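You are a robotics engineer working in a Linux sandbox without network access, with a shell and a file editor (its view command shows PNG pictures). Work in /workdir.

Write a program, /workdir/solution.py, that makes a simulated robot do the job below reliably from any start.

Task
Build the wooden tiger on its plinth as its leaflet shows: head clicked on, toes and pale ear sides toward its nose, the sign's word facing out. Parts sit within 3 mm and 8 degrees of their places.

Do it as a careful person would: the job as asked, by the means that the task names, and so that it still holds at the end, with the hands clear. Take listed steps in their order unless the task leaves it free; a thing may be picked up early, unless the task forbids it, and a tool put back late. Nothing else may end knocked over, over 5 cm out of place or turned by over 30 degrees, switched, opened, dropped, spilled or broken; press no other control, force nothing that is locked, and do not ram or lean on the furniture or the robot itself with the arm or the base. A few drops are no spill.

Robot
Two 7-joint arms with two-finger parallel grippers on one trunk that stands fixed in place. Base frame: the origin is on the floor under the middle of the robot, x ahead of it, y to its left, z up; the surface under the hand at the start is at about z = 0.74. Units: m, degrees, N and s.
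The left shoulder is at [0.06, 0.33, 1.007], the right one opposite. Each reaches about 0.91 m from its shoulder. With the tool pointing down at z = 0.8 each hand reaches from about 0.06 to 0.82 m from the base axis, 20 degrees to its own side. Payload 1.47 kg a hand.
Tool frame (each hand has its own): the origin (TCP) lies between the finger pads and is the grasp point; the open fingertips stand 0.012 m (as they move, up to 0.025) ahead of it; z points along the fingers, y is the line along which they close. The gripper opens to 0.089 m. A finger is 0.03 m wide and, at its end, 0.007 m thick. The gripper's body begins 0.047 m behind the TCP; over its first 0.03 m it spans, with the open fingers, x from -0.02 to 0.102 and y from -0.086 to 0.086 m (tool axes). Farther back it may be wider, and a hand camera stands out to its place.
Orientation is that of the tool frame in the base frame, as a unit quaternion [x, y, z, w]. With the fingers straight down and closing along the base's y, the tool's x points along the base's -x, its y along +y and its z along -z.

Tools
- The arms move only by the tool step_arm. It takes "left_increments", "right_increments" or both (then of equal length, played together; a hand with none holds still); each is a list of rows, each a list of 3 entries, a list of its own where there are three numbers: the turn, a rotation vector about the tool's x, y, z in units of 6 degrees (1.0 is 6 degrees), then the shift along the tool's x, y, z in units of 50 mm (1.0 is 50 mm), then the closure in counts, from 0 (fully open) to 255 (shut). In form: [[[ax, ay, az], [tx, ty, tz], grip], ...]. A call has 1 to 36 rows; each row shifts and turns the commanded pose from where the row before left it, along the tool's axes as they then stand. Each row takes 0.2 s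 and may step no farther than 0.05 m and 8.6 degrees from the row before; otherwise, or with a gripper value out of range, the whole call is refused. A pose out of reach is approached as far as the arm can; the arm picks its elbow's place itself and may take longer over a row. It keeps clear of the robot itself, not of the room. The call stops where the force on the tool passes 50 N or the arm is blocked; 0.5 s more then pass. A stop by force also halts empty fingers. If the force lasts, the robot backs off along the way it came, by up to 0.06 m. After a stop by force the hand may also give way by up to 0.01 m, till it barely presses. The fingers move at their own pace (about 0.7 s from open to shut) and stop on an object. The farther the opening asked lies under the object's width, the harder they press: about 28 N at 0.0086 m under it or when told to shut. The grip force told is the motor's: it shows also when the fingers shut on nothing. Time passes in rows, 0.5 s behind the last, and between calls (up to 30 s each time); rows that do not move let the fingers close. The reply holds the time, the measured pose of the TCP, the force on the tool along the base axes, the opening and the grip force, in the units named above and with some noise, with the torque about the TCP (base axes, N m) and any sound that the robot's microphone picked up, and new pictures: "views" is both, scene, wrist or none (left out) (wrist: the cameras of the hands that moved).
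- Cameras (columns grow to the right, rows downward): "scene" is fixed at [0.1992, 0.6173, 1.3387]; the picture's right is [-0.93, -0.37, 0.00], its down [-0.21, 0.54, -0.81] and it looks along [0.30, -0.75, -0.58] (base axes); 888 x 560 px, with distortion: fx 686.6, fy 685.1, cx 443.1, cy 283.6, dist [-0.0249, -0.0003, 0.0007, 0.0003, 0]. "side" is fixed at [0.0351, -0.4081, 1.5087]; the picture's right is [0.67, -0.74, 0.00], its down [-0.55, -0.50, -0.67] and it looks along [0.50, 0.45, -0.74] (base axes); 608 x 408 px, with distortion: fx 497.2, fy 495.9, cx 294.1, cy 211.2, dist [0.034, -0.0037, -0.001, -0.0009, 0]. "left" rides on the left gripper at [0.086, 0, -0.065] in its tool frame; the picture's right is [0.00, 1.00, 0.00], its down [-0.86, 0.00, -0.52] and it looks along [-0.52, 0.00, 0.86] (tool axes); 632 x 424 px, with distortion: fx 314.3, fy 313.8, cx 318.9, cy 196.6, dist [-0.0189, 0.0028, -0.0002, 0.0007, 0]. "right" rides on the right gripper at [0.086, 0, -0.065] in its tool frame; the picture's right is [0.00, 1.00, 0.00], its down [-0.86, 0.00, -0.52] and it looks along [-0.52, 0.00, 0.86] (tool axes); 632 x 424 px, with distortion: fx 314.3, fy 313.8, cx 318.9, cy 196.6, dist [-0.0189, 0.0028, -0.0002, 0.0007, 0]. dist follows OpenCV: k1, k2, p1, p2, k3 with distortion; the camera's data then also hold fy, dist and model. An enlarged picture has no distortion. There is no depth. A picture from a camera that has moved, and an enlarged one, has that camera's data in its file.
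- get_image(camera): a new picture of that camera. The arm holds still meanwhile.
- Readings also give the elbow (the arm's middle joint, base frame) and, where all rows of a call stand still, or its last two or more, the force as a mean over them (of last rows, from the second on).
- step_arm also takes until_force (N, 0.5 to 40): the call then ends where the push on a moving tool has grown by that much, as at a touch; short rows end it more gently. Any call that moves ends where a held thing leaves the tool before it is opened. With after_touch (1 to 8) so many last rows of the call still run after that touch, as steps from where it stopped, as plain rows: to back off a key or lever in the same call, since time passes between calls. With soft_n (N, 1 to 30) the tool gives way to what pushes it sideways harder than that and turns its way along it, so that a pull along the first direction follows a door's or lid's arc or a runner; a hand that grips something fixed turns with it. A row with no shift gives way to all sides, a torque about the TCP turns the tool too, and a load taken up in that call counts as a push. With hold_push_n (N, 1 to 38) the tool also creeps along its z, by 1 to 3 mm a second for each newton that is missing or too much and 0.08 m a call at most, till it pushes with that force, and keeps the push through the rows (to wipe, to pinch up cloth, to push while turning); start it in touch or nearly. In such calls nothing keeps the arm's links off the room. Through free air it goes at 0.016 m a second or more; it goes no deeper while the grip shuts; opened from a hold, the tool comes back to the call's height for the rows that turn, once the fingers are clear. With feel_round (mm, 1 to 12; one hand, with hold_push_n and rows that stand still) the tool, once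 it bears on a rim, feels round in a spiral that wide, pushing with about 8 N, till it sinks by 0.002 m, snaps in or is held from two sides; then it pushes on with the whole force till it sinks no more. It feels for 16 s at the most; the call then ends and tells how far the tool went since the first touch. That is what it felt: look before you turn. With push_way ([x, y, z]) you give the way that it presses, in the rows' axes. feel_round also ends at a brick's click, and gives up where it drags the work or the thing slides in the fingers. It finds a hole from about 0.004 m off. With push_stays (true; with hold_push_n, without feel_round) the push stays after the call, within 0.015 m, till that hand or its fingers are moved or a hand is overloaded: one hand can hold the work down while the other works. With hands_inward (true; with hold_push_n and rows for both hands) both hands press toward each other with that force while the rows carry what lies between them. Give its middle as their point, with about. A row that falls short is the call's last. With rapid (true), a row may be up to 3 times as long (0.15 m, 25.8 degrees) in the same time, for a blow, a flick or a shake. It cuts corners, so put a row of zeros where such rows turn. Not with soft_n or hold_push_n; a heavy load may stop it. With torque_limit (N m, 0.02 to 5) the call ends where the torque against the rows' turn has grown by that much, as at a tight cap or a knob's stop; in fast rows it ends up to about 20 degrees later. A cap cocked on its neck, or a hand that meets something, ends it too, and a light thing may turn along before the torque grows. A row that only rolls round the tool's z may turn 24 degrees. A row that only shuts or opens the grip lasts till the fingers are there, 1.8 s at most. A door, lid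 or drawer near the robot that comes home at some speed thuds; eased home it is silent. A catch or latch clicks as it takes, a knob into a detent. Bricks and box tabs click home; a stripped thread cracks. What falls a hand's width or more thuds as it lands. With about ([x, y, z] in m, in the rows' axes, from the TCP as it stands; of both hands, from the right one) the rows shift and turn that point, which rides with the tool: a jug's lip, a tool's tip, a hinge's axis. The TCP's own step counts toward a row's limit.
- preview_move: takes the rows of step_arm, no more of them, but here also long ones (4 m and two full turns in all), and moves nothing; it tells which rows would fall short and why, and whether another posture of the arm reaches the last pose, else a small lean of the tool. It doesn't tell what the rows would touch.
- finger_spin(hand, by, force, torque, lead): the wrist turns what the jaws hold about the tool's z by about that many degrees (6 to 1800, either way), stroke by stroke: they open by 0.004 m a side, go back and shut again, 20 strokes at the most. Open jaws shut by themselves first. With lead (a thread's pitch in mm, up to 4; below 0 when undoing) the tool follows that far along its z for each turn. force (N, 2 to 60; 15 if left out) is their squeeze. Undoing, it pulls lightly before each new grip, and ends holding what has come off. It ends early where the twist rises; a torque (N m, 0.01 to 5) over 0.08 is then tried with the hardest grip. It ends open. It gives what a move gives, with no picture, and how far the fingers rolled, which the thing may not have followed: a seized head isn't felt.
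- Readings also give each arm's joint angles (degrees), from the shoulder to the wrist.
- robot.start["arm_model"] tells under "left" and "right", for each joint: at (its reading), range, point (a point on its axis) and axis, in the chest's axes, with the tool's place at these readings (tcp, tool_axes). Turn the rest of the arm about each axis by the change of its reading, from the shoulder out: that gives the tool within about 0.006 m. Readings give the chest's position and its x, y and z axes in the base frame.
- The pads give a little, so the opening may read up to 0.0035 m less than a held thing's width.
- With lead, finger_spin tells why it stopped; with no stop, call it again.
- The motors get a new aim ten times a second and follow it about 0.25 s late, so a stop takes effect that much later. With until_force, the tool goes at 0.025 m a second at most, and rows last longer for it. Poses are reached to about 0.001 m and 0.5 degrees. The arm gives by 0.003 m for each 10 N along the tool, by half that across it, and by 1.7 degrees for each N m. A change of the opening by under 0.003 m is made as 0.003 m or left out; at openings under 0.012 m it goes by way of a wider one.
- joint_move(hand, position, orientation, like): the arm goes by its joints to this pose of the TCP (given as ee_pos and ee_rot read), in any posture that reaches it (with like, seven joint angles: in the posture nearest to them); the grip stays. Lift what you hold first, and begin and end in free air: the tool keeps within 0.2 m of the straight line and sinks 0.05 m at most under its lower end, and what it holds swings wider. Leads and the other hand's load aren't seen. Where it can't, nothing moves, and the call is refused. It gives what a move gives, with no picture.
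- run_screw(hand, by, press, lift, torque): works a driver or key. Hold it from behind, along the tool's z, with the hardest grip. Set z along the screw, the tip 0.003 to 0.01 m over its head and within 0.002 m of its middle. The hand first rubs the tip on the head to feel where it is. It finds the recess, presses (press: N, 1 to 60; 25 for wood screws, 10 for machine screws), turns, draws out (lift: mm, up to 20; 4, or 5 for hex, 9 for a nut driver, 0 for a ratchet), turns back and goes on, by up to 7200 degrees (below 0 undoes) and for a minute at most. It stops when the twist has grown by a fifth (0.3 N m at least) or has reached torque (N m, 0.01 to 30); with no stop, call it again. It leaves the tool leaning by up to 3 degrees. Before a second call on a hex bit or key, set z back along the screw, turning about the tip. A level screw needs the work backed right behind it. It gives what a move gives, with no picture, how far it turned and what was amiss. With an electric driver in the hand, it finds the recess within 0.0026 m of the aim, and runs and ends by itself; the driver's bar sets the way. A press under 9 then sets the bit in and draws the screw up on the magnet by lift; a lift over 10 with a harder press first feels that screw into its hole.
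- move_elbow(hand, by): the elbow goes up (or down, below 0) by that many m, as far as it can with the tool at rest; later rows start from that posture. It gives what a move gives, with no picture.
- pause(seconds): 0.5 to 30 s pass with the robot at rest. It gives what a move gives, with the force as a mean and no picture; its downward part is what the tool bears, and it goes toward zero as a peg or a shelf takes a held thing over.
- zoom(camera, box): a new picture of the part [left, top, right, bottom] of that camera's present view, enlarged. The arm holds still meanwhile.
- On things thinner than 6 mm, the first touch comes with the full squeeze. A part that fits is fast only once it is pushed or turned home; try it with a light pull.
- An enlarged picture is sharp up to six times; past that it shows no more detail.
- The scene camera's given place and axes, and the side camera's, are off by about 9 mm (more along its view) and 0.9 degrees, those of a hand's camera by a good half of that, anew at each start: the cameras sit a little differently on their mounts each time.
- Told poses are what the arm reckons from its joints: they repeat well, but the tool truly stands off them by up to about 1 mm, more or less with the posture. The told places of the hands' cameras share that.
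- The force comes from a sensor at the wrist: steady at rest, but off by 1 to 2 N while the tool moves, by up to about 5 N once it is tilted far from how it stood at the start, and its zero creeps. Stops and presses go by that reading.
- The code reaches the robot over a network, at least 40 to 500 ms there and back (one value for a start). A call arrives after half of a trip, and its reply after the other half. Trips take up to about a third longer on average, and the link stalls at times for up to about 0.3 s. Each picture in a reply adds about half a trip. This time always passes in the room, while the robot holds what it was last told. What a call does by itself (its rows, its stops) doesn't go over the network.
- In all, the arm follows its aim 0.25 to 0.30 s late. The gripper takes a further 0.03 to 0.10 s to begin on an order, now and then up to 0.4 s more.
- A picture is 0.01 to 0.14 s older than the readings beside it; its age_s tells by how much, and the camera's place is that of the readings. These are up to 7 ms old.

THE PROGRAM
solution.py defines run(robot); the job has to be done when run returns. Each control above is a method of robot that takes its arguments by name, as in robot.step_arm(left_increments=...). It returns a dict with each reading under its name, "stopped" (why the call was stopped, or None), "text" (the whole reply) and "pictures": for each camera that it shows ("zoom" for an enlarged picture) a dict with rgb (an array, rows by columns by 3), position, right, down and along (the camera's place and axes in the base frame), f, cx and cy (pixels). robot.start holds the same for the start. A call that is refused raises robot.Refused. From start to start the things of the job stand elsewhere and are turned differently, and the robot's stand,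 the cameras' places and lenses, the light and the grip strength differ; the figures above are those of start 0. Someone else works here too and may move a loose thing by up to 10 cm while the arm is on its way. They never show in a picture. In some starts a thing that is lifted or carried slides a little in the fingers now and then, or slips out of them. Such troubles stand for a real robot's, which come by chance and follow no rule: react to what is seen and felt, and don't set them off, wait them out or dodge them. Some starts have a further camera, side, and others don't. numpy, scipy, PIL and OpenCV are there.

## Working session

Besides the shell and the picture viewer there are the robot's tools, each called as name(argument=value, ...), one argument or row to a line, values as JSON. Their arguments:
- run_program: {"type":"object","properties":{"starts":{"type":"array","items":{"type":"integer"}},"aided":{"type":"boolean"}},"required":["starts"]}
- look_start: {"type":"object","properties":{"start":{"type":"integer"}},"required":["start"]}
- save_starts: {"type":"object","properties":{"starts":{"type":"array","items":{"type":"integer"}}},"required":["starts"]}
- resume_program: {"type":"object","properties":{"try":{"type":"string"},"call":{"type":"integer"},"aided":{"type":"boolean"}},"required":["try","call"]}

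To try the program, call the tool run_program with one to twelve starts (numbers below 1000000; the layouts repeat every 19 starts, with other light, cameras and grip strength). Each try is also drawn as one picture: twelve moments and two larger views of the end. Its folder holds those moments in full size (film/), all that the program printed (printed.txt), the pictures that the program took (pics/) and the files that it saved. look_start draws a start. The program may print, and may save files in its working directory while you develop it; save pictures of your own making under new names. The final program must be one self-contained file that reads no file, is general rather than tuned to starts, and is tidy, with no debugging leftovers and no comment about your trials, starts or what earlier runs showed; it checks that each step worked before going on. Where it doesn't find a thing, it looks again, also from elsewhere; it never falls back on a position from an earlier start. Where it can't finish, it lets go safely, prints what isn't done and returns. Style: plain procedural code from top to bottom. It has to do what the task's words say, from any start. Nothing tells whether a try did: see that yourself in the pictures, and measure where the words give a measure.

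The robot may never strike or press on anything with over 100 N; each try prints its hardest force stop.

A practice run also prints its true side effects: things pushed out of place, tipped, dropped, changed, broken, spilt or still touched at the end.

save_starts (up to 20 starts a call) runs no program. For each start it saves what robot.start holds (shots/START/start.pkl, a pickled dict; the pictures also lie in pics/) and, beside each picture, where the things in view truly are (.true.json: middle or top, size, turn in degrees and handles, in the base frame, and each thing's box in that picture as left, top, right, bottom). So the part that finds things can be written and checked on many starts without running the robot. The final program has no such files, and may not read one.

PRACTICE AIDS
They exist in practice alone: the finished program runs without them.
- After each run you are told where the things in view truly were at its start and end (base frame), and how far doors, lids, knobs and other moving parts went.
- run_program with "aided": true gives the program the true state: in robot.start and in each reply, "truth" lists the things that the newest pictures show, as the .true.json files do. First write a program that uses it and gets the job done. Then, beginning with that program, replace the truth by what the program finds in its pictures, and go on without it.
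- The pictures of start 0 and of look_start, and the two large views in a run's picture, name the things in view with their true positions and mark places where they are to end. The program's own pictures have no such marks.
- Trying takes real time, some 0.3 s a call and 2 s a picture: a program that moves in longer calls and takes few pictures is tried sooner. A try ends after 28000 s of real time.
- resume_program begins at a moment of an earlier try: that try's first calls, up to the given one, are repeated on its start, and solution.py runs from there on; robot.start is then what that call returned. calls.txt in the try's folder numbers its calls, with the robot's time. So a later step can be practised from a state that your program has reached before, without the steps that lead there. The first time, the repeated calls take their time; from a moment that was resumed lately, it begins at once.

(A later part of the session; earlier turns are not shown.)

View /workdir/pics/a.png

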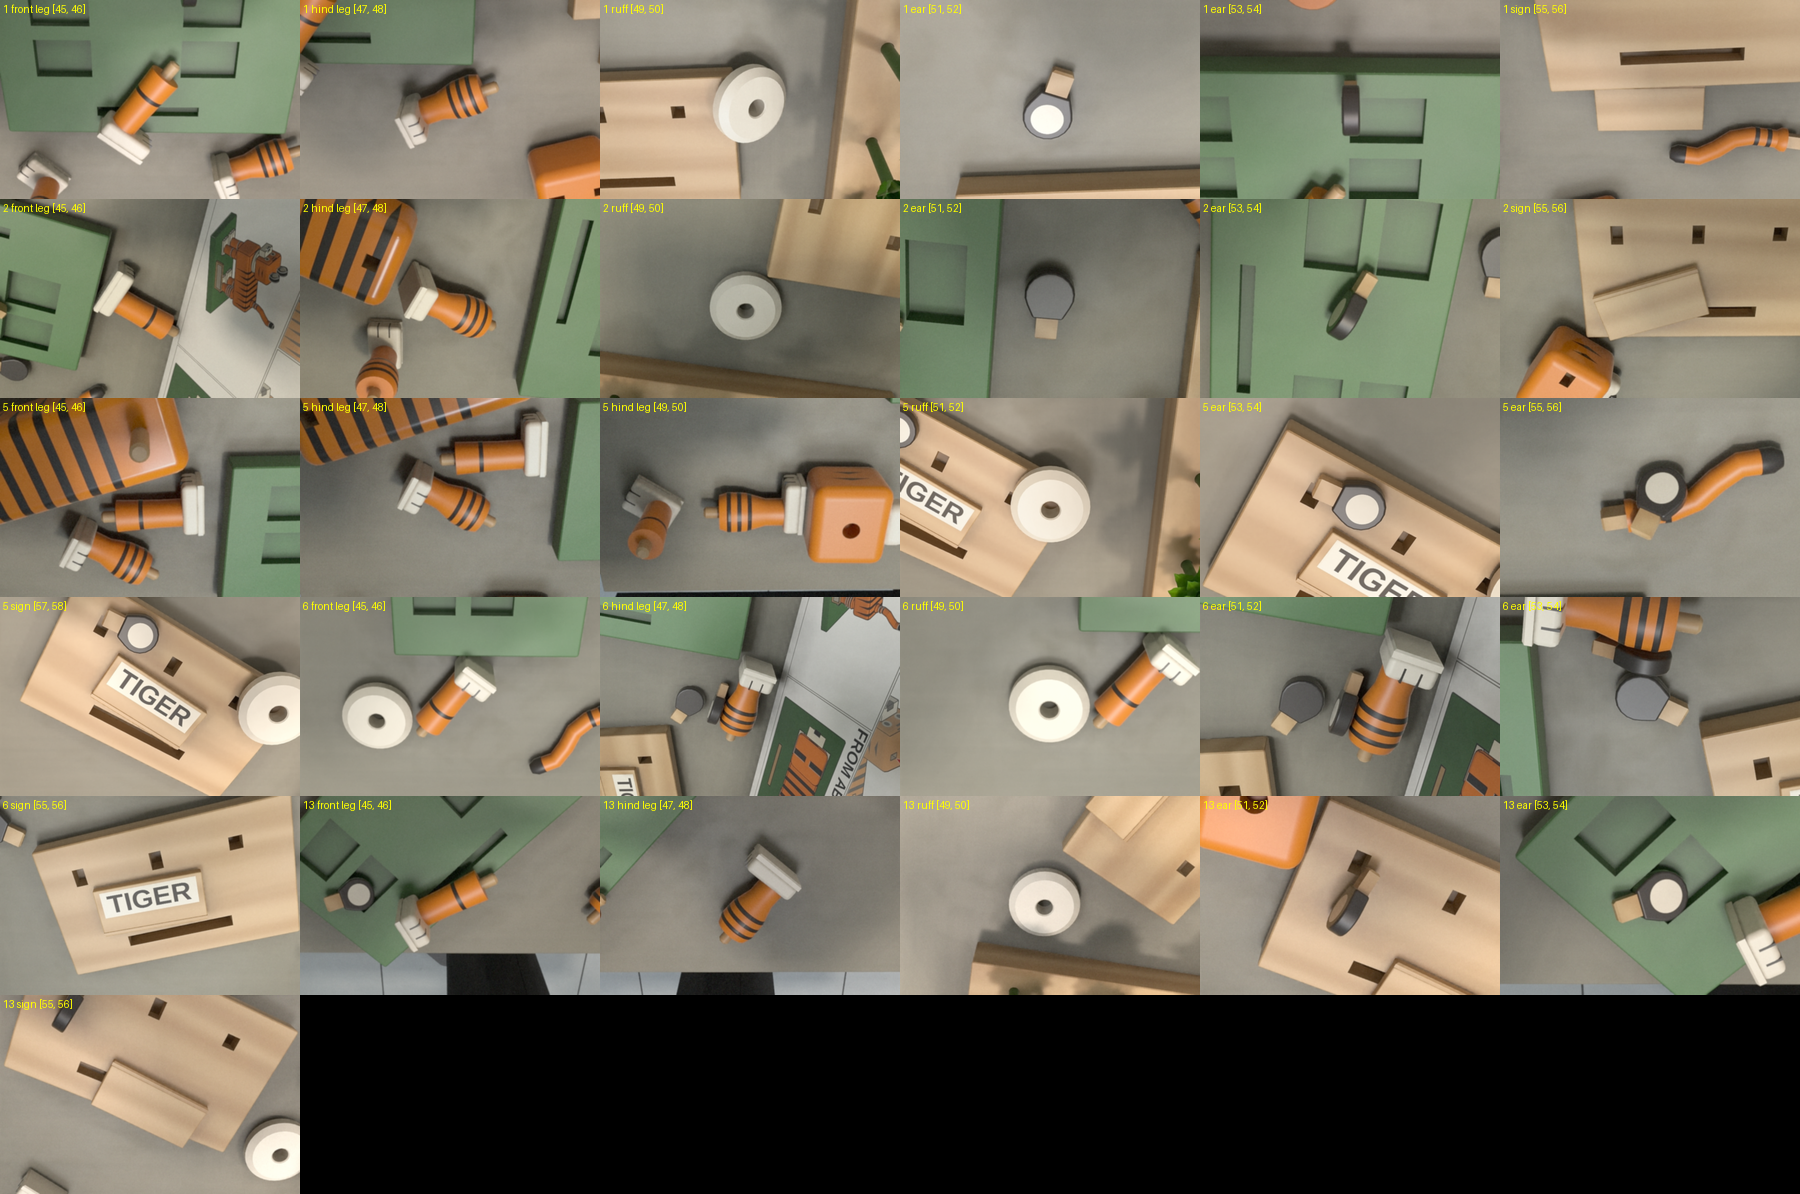

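```bash
cd /workdir && cat mk.sh && wc -l dev/*.py && ls runs | tail -20 && cat dev/p0_head.py dev/p1_shapes.py
```

```text
#!/bin/bash
cd /workdir; cat dev/p[0-9]_*.py > solution.py; for f in "$@"; do cat dev/$f.py >> solution.py; done; python -c "import ast;ast.parse(open('solution.py').read())"; wc -l solution.py
    54 dev/ba.py
    93 dev/base0.py
    13 dev/cal1.py
    21 dev/cal2.py
    45 dev/cal3.py
    52 dev/cal4.py
    29 dev/cal5.py
    55 dev/cal6.py
    36 dev/drop.py
    10 dev/dropdata.py
    18 dev/e1.py
     7 dev/ed.py
    23 dev/env.py
    15 dev/ex1.py
    15 dev/ex2.py
    40 dev/ex3.py
    36 dev/ex4.py
   101 dev/log.py
    33 dev/models_par.py
    93 dev/p0_head.py
   189 dev/p1_shapes.py
    41 dev/p2_hand.py
   175 dev/p3_fit.py
   250 dev/p4_arm.py
   200 dev/p5_look.py
   252 dev/p6_find.py
   221 dev/p7_plan.py
   364 dev/p8_build.py
     7 dev/t1.py
     9 dev/t_clutter.py
    23 dev/t_find.py
    13 dev/t_id.py
    19 dev/t_plan.py
    33 dev/tools.py
    17 dev/v.py
  2602 total
007_start0
007_start10
007_start6
008_start0
009_start0
009_start10
009_start6
010_start6
011_start6
012_start0
012_start1
012_start10
012_start2
012_start3
012_start6
013_start1
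013_start13
013_start2
013_start5
013_start6
"""Build the wooden tiger on its plinth, in the order of its leaflet."""
import functools
import itertools

import cv2
import numpy as np
from scipy import ndimage
from scipy.spatial import ConvexHull, cKDTree
from scipy.spatial.transform import Rotation

HANDS = ("left", "right")
X, Y, Z = np.eye(3)
state = {}


class Mishap(Exception):
    """Something went otherwise than planned, and the robot has to take stock."""


# ---------------------------------------------------------------- poses

def pose(position=(0, 0, 0), axes=np.eye(3)):
    T = np.eye(4)
    T[:3, :3] = axes
    T[:3, 3] = position
    return T


def turn(vector):
    """Rotation matrix of a rotation vector in radians."""
    return cv2.Rodrigues(np.asarray(vector, float))[0]


def about(axis, degrees):
    return turn(np.asarray(axis) * np.radians(degrees))


def turn_vector(axes):
    return Rotation.from_matrix(axes).as_rotvec()


def inverse(T):
    return pose(-T[:3, :3].T @ T[:3, 3], T[:3, :3].T)


def apply(T, points):
    return np.asarray(points) @ T[:3, :3].T + T[:3, 3]


def shifted(T, shift):
    return pose(T[:3, 3] + shift, T[:3, :3])


def raised(T, height):
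    return shifted(T, max(0, height - T[2, 3]) * Z)


def nudged(T, twist, centre):
    """T, turned by twist[3:] about centre and shifted by twist[:3]."""
    R = turn(twist[3:])
    return pose(centre + twist[:3] - R @ centre, R) @ T


def apart(A, B, point=(0, 0, 0)):
    """Distance (m) at a point of their frame, and angle (degrees), between two poses."""
    angle = np.degrees(np.linalg.norm(turn_vector(A[:3, :3].T @ B[:3, :3])))
    return np.linalg.norm(apply(A, point) - apply(B, point)), angle


def heading(vector):
    return np.degrees(np.arctan2(vector[1], vector[0]))


def lean(vector):
    """Degrees between a unit vector and straight up."""
    return np.degrees(np.arccos(np.clip(vector[2], -1, 1)))


def wrap(degrees):
    return (degrees + 180) % 360 - 180


def unit(vector):
    return vector / max(np.linalg.norm(vector), 1e-12)


def grid(*values):
    return np.stack(np.meshgrid(*values, indexing="ij"), -1).reshape(-1, len(values)).astype(float)


def downward(yaw, pitch=0):
    """Tool axes with the camera's side at this heading and the fingers tipped toward it."""
    return about(Z, yaw) @ about(X, 180) @ about(Y, pitch)


# ---------------------------------------------------------------- shapes
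# A part is a list of coloured convex solids, given in mm. Its origin lies under
# its middle, z points up and the finished tiger looks along -x.

def solid(points, colour, mark=False):
    """A convex solid. The rim of a mark shows even against the same colour."""
    points = np.asarray(points, float) / 1000
    planes = np.unique(ConvexHull(points).equations.round(7), axis=0)
    return {"points": points, "planes": planes, "colour": colour, "mark": mark}


def box(xs, ys, zs, radius=0.0):
    """Corner points of a box, whose edges may be rounded."""
    if not radius:
        return grid(xs, ys, zs)
    octant = np.array([unit(v) for v in grid(range(5), range(5), range(5)) if v.sum() == 4])
    core = grid(*[(low + radius, high - radius) for low, high in (xs, ys, zs)])
    signs = grid(*[(-1, 1)] * 3)
    return (core[:, None] + radius * signs[:, None] * octant).reshape(-1, 3)


def ring(radius, centre, axes=np.eye(3)):
    angles = np.linspace(0, 2 * np.pi, 24, endpoint=False)
    return radius * np.c_[np.cos(angles), np.sin(angles), 0 * angles] @ axes.T + centre


def turned(profile, x=0.0):
    """Stacked cones from rows of (height, radius, colour up to the next row)."""
    return [solid(np.r_[ring(r0, [x, 0, z0]), ring(r1, [x, 0, z1])], colour)
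            for (z0, r0, colour), (z1, r1, _) in zip(profile, profile[1:])]


def spot(outline, normal, colour):
    """A flat mark on a face: paint, a face's own rim, or the mouth of a hole."""
    lift = np.asarray(normal) * 0.04
    return solid(np.r_[outline + lift, outline - lift], colour, mark=True)


def patch(x, y, z, length, width, colour):
    return spot(grid((x - length / 2, x + length / 2), (y - width / 2, y + width / 2), [z]), Z, colour)


def tenon(length, width, height, colour):
    """A square peg with a chamfered lower end."""
    x, y = length / 2, width / 2
    points = np.r_[grid((-x, x), (-y, y), (1, height)), grid((1 - x, x - 1), (1 - y, y - 1), [0])]
    return solid(points, colour)


def dowel(x, radius, foot, top):
    return turned([(foot, radius, "wood"), (top - 1.5, radius, "wood"), (top, radius - 1.5, None)], x)


def plinth_shape():
    top = grid((-99.5, 99.5), (-57, 57), [21])
    solids = [solid(np.r_[box((-100, 100), (-57.5, 57.5), (0, 20.5)), top], "green"),
              patch(0, 0, 20.98, 199.5, 114.5, "green"), patch(0, -40.2, 21, 71.2, 7, "pocket")]
    return solids + [patch(x, y, 21, 37.1, 25.1, "pocket") for x in (-56.2, 40) for y in (-2.1, 32)]


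def stand_shape():
    solids = [solid(box((-80, 80), (-47.5, 47.5), (0, 16)), "wood"), patch(0, 0, 15.98, 159, 94, "wood")]
    holes = [(0, -28, 71, 7), (-55, 25.3, 7, 11), (-5, 25.3, 7, 11), (45, 25.3, 8.6, 8.6)]
    return solids + [patch(x, y, 16, length, width, "hole") for x, y, length, width in holes]


def leg_shape(profile):
    paw = [tenon(36, 24, 3.9, "white"), solid(box((-18, 18), (-12, 12), (2.5, 14), 3), "white")]
    toes = [solid(box((-18.1, -10), (y - 0.5, y + 0.5), (6, 14.1)), "black") for y in (-4, 4)]
    top = spot(ring(profile[-1][1], [6, 0, 58]), Z, "orange")
    return paw + toes + turned(profile, 6) + dowel(6, 4, 58, 69) + [top]


def body_shape():
    solids = [solid(box((-70, 70), (-28, 28), (0, 52), 8.8), "orange"), patch(54.3, 0, 52.02, 8.8, 8.6, "hole")]
    return solids + dowel(-48, 5, 52, 79) + [patch(x, 0, 52, 5.45, 38, "black") for x in range(-28, 57, 14)]


def ruff_shape():
    solids = turned([(0, 19.9, "white"), (4, 24.4, "white"), (10.8, 24.4, "white"), (14.8, 19.9, None)])
    crown = solid(np.r_[ring(24.45, [0, 0, 10.8]), ring(19.95, [0, 0, 14.82])], "white", mark=True)
    return solids + [crown, spot(ring(6.5, [0, 0, 14.84]), Z, "bore")]


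def head_shape():
    solids = [solid(box((-25, 25), (-28, 28), (0, 46), 7.7), "orange"),
              solid(box((-38.9, -18), (-15, 15), (4.1, 21.8), 5.7), "white"),
              solid(box((-40, -35), (-5.3, 5.3), (16.7, 22.8), 1.5), "black"),
              spot(ring(5.6, [0, 0, 0]), Z, "hole")]
    for side in (-1, 1):
        solids += [patch(4, 15.5 * side, 46, 6.85, 10.85, "hole"),
                   spot(ring(6, [-25, 11.8 * side, 28.6], about(Y, 90)), X, "white"),
                   spot(ring(3.3, [-25.05, 11.8 * side, 28.6], about(Y, 90)), X, "black")]
    return solids


def ear_shape():
    disc = [ring(11.3, [x, 0, 22.6], about(Y, 90)) for x in (-3.87, 3.87)] + [grid((-3.87, 3.87), (-7, 7), [11])]
    pale = spot(ring(7.55, [-3.87, 0, 23.1], about(Y, 90)), X, "white")
    return [tenon(6, 10, 11, "wood"), solid(np.concatenate(disc), "black"), pale]


def tail_shape():
    root = turned([(12, 7.95, "orange"), (15.2, 7.95, "orange"), (18.4, 6, "orange"), (22, 6, "black"),
                   (25, 6, "orange"), (30, 6, "black"), (33, 6, None)])
    path = [(0, 33, 0), (0, 33.9, 9), (4.06, 46.1, 30), (13.35, 56.5, 38), (20, 67.2, 18), (20, 76, 0)]
    rings = [ring(6, [x, 0, z], about(Y, slant)) for x, z, slant in path]
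    bend = [solid(np.r_[a, b], "orange") for a, b in zip(rings, rings[1:])]
    tip = turned([(76, 6, "black"), (82.6, 6, "black"), (86.6, 3.75, None)], 20)
    return [tenon(8, 8, 12, "wood")] + root + bend + tip


def sign_shape():
    word = spot(grid((-31.1, 31.1), [-3], (14.3, 32.2)), Y, "white")
    return [tenon(70, 6, 34, "wood"), patch(0, 0, 34, 69.5, 5.5, "wood"), word]


SHAPES = {
    "plinth": plinth_shape(),
    "stand": stand_shape(),
    "front leg": leg_shape([(14, 9.4, "orange"), (39.8, 9.9, "black"), (42.6, 9.95, "orange"), (58, 10.9, None)]),
    "hind leg": leg_shape([(14, 9.5, "orange"), (26, 9.4, "orange"), (36, 12.4, "black"), (38.9, 13.35, "orange"),
                           (43, 13.75, "black"), (45.9, 13.9, "orange"), (50, 14, "black"),
                           (52.9, 13.85, "orange"), (58, 12.07, None)]),
    "body": body_shape(),
    "ruff": ruff_shape(),
    "head": head_shape(),
    "ear": ear_shape(),
    "tail": tail_shape(),
    "sign": sign_shape(),
}
# The leaflet's steps: the part, what it goes onto, its place there (mm) and how far it sinks in (mm).
STEPS = [
    ("front leg", "plinth", (-56.2, 32, 14), 7),
    ("front leg", "plinth", (-56.2, -2.1, 14), 7),
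    ("hind leg", "plinth", (40, 32, 14), 7),
    ("hind leg", "plinth", (40, -2.1, 14), 7),
    ("body", "plinth", (-2.1, 15, 72), 11),
    ("ruff", "body", (-48, 0, 52), 27),
    ("head", "body", (-48, 0, 66.8), 12.2),
    ("ear", "head", (4, 15.5, 36), 10),
    ("ear", "head", (4, -15.5, 36), 10),
    ("tail", "body", (54.3, 0, 40), 12),
    ("sign", "plinth", (0, -40.2, 14), 7),
]
LEGS, BODY, RUFF, HEAD = range(4), 4, 5, 6


def corners(solids):
    return np.concatenate([body["points"] for body in solids])


@functools.cache
def bounds(kind):
    points = corners(SHAPES[kind])
    return np.array([points.min(0), points.max(0)])


def middle_of(kind, T):
    return apply(T, bounds(kind).mean(0))


def distance_to(solids, points):
    """Distance of points from a shape, negative inside, and a little short near its corners."""
    return np.min([(points @ body["planes"][:, :3].T + body["planes"][:, 3]).max(1) for body in solids], 0)


def lattice(solids, step, margin=0.0):
    """Evenly spaced points that fill the box round a shape."""
    points = corners(solids)
    low, high = points.min(0) - margin, points.max(0) + margin
    return grid(*[np.linspace(a, b, int(np.ceil((b - a) / step)) + 1) for a, b in zip(low, high)])


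def skin(solids, step=0.003):
    """Points that cover a shape's surface, in random order."""
    found = []
    for body in solids:
        if not body["mark"]:
            points = lattice([body], step)
            heights = points @ body["planes"][:, :3].T + body["planes"][:, 3]
            height, normal = heights.max(1), body["planes"][heights.argmax(1), :3]
            found.append((points - height[:, None] * normal)[np.abs(height) < step / 2])
    return np.random.default_rng(0).permutation(np.concatenate(found))


SKINS = {kind: skin(solids) for kind, solids in SHAPES.items()}
```

```bash
cd /workdir && cat dev/p2_hand.py dev/p3_fit.py
```

```text
def fingertip(gap):
    """How far the fingertips stand ahead of the TCP at this opening."""
    return np.sqrt(0.055 ** 2 - (gap / 2 - 0.0089) ** 2) - 0.030


def pad_shape(gap):
    """The two fingers' plates and their rubber faces, in the tool frame."""
    solids = []
    for width, inner, outer, short in ((15.5, 2, 7, 0), (15, 0, 2, 0.8)):
        tip, angles = fingertip(gap) * 1000 - short, np.radians([0, 30, 60, 90])
        rim = np.r_[[[width, tip - 40]], np.c_[width - 3 + 3 * np.cos(angles), tip - 3 + 3 * np.sin(angles)]]
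        points = np.array([(x * side, gap * 500 + y, z) for x, z in rim for side in (-1, 1) for y in (inner, outer)])
        solids += [solid(points * (1, side, 1), "black") for side in (-1, 1)]
    return solids


@functools.lru_cache(64)
def finger_shape(gap):
    """Both fingers with their links, in the tool frame."""
    tip, half = fingertip(gap) * 1000, gap * 500
    swing = np.arcsin((half - 8.9) / 55)
    elbow_y, elbow_z = 35 + 52 * np.sin(swing + 0.5), -82 + 52 * np.cos(swing + 0.5)
    pad = np.r_[grid((-15.5, 15.5), (half, half + 7), (tip - 42, tip - 2)), grid((-13.5, 13.5), (half, half + 7), [tip])]
    back = grid((-8.5, 8.5), (half + 7, half + 13.5), (tip - 42, tip - 8))
    link = np.r_[grid((-14, 14), (half + 2, half + 18), (tip - 52, tip - 41)),
                 grid((-8, 8), [elbow_y + 3], (elbow_z - 6, elbow_z + 9)), grid((-14, 14), (12, 45), [-75])]
    return [solid(points * (1, side, 1), "black") for points in (pad, back, link) for side in (-1, 1)]


# The gripper's body and flange, the box on its back, and the camera on its stalk.
PALM = [solid(points, "black") for points in (
    np.r_[box((-22, 22), (-49, 49), [-46]), box((-29, 29), (-51, 51), [-70]), ring(39, [0, 0, -145])],
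    np.r_[ring(39, [0, 0, -145]), ring(40, [0, 0, -200])],
    box((-56, -25), (-16, 16), (-114, -78)),
    box((-11, 11), (-11, 11), (-23, 1)) @ about(Y, -31).T + (86, 0, -65),
    box((-5, 5), (-5, 5), (-80, 0)) @ about(Y, 58).T + (90, 0, -80),
)]
CAMERA = pose((0.086, 0, -0.065), about(Y, -31.1) @ about(Z, 90))
OPEN = 0.0889


# ---------------------------------------------------------------- fitting shapes to pictures

# Redness, greenness and darkness that each colour has against the bare table.
TINTS = {"orange": (1, 0, 0), "wood": (0.5, 0, 0), "green": (-0.2, 1, 0), "white": (0, 0, -0.2),
         "black": (0, 0, 1), "hole": (0.6, 0, 1), "pocket": (-0.2, 1, 0), "bore": (0, 0, 0), None: (0, 0, 0)}


def camera_of(view):
    """The camera's pose in the base frame."""
    return view["tool"] @ state["camera"][view["hand"]]


def project(view, points):
    local = apply(inverse(camera_of(view)), points)
    depth = np.maximum(local[..., 2], 1e-3)
    return local[..., :2] / depth[..., None] * view["f"] + view["centre"], depth


def rays(view, pixels):
    """Directions through pixels, scaled to unit depth."""
    flat = (np.asarray(pixels, float) - view["centre"]) / view["f"]
    return np.c_[flat, np.ones(len(flat))] @ camera_of(view)[:3, :3].T


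def in_picture(view, pixels, margin=0):
    return ((pixels >= margin) & (pixels <= view["size"] - 1 - margin)).all(-1)


def first_hits(view, pixels, placed):
    """For each pixel the index and depth of the nearest of the (solid, pose) pairs, or -1."""
    origin, directions = camera_of(view)[:3, 3], rays(view, pixels)
    index, depth = np.full(len(pixels), -1), np.full(len(pixels), np.inf)
    for k, (body, T) in enumerate(placed):
        outline = project(view, apply(T, body["points"]))[0]
        near = np.flatnonzero(((pixels >= outline.min(0)) & (pixels <= outline.max(0))).all(1))
        if not len(near):
            continue
        normals = body["planes"][:, :3] @ T[:3, :3].T
        outside = normals @ (origin - T[:3, 3]) + body["planes"][:, 3]
        slope = directions[near] @ normals.T
        cross = -outside / np.where(np.abs(slope) < 1e-12, 1e-12, slope)
        enter = np.where(slope < 0, cross, 0).max(1)
        leave = np.where(slope >= 0, cross, np.inf).min(1)
        hit = (enter < leave) & (enter < depth[near])
        index[near[hit]], depth[near[hit]] = k, enter[hit]
    return index, depth


def outline_samples(view, solids, T, others, count):
    """Visible points on a shape's edges: place, outward direction in the picture, change of tint."""
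    loops = []
    for body in solids:
        points = apply(T, body["points"])
        pixels = project(view, points)[0]
        order = cv2.convexHull(pixels.astype(np.float32), returnPoints=False)[:, 0]
        order = np.r_[order, order[0]]
        steps = np.diff(pixels[order], axis=0)
        loops.append((points[order], steps, np.r_[0, np.cumsum(np.linalg.norm(steps, axis=1))]))
    spacing = max(2.5, sum(run[-1] for _, _, run in loops) / count)
    places, outward, owner = [], [], []
    for k, (points, steps, run) in enumerate(loops):
        along = np.arange(spacing / 2, run[-1], spacing)
        side = np.searchsorted(run, along) - 1
        length = np.diff(run)[side, None]
        places.append(points[side] + (along - run[side])[:, None] / length * (points[side + 1] - points[side]))
        outward.append(steps[side][:, ::-1] * (1, -1) / length)
        owner.append(np.full(len(along), k))
    places, outward, owner = np.concatenate(places), np.concatenate(outward), np.concatenate(owner)
    pixels, depth = project(view, places)
    placed = [(body, T) for body in solids] + others
    colours = np.array([body["colour"] for body, _ in placed] + [None])
    marks = np.array([body["mark"] for body, _ in placed] + [False])
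    hits, hit_depth = first_hits(view, np.r_[pixels - outward, pixels + 2 * outward], placed)
    inner, outer = np.split(hits, 2)
    behind = hit_depth[len(pixels):] - depth
    keep = in_picture(view, pixels, 4) & (inner == owner) & (behind > -0.002)
    keep &= (colours[outer] != colours[owner]) | marks[owner] | (outer >= len(solids)) | (behind > 0.008)
    tints = np.array([TINTS[colour] for colour in colours], float)
    return places[keep], outward[keep], (tints[owner] - tints[outer])[keep]


def edge_strength(view, pixels, outward, tint, half):
    """How much each step along the outward lines looks like the expected edge."""
    steps = np.arange(-half - 3, half + 4, dtype=float)
    lines = pixels[:, None] + steps[:, None] * outward[:, None]
    across = outward[:, None, ::-1] * (1, -1)
    colour = sum(cv2.remap(view["smooth"], (lines + side * across).astype(np.float32), None, cv2.INTER_LINEAR,
                           borderMode=cv2.BORDER_REPLICATE) for side in (-1.5, 0, 1.5)) / 3
    light = colour.sum(2) + 30
    red, green, blue = np.moveaxis(colour, 2, 0)
    tints = np.stack([(red - green) / light * 4, (2 * green - red - blue) / light * 2, -np.log(light)], 2)
    change = tints[:, :-6] - tints[:, 6:]
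    size = np.linalg.norm(tint, axis=1, keepdims=True)
    agree = np.einsum("nkc,nc->nk", change, tint / np.maximum(size, 1e-6))
    gate = np.where(size > 0.25, np.clip(0.25 + agree * 5, 0.05, 1), 0.8)
    slope = np.linalg.norm(colour[:, 4:-2] - colour[:, 2:-4], axis=2)
    return slope, gate * slope / np.sqrt(light[:, 3:-3]) / 1.5


def edge_offsets(view, solids, T, others, reach, count=900):
    """Where the picture's edges lie against a shape's, within reach (m) of them.

    Gives the points, the way in which each was measured, its offset (m) and its weight.
    """
    places, outward, tint = outline_samples(view, solids, T, others, count)
    if len(places) < 3:
        return np.zeros((0, 3)), np.zeros((0, 3)), np.zeros(0), np.zeros(0)
    pixels, depth = project(view, places)
    window = max(reach * view["f"] / np.median(depth), 2.0)
    half = int(np.ceil(window)) + 1
    slope, strength = edge_strength(view, pixels, outward, tint, half)
    steps = np.arange(1 - half, half)
    peak = (slope[:, 1:-1] >= slope[:, :-2]) & (slope[:, 1:-1] > slope[:, 2:])
    strength = np.minimum(strength[:, 1:-1], 3) * peak
    best = (strength * np.exp(-1.5 * (steps / window) ** 2)).argmax(1)
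    rows = np.arange(len(best))
    before, top, after = (slope[rows, best + k] for k in range(3))
    offset = steps[best] + np.clip(0.5 * (after - before) / np.maximum(2 * top - before - after, 1e-6), -0.5, 0.5)
    weight = np.clip((strength[rows, best] - 0.15) / 0.6, 0, 1)
    axes = camera_of(view)[:3, :3]
    flat = (pixels - view["centre"]) / view["f"]
    ways = np.c_[outward, -(outward * flat).sum(1)] @ axes.T
    return places, ways, offset * depth / view["f"], weight


def reaches(first):
    """Shrinking search distances for a fit."""
    return [max(first * 0.65 ** k, 0.0006) for k in range(3 + int(np.log(first / 0.0006) / np.log(1 / 0.65)))]


def solve(slopes, offsets, weights, scale, stiffness, pull):
    """Robust least squares with a Gaussian prior."""
    step = np.zeros(slopes.shape[1])
    for widen in (4, 2, 1, 1, 1):
        robust = weights / (1 + ((offsets - slopes @ step) / (scale * widen)) ** 2) ** 2 / scale ** 2
        step = np.linalg.solve(slopes.T @ (slopes * robust[:, None]) + stiffness,
                               slopes.T @ (robust * offsets) + stiffness @ pull)
    return step


def prior(shift, degrees, axes=np.eye(3)):
    """Stiffness of a pose that is known to within these amounts along and about the given axes."""
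    sigma = np.r_[np.broadcast_to(shift, 3), np.radians(np.broadcast_to(degrees, 3))]
    both = np.kron(np.eye(2), axes)
    return both @ np.diag(sigma ** -2.0) @ both.T


def fit(solids, sightings, start, stiffness, reach):
    """Refine a pose on the pictures' edges.

    A sighting is (view, frame, others): the pose is sought in that frame, and the
    (solid, pose) pairs of others may hide it.
    """
    middle = corners(solids).mean(0)
    T = start
    for window in reaches(reach):
        centre = apply(T, middle)
        rows = []
        for view, frame, others in sightings:
            places, ways, offset, weight = edge_offsets(view, solids, frame @ T, others, window)
            places, ways = apply(inverse(frame), places), ways @ frame[:3, :3]
            rows.append((np.c_[ways, np.cross(places - centre, ways)], offset, weight * 40 / max(len(weight), 100)))
        pull = np.r_[apply(start, middle) - centre, turn_vector(start[:3, :3] @ T[:3, :3].T)]
        T = nudged(T, solve(*map(np.concatenate, zip(*rows)), window / 2, stiffness, pull), centre)
    return T


def support(view, solids, T, others):
    """The share of a shape's visible edges that a picture bears out, and their length in steps."""
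    _, _, offset, weight = edge_offsets(view, solids, T, others, 0.0006, np.inf)
    pixel = project(view, T[:3, 3])[1] / view["f"]
    found = (np.abs(offset) < 0.0003 + 0.6 * pixel) * np.minimum(2 * weight, 1)
    return found.sum() / max(len(found), 40), len(found)
```

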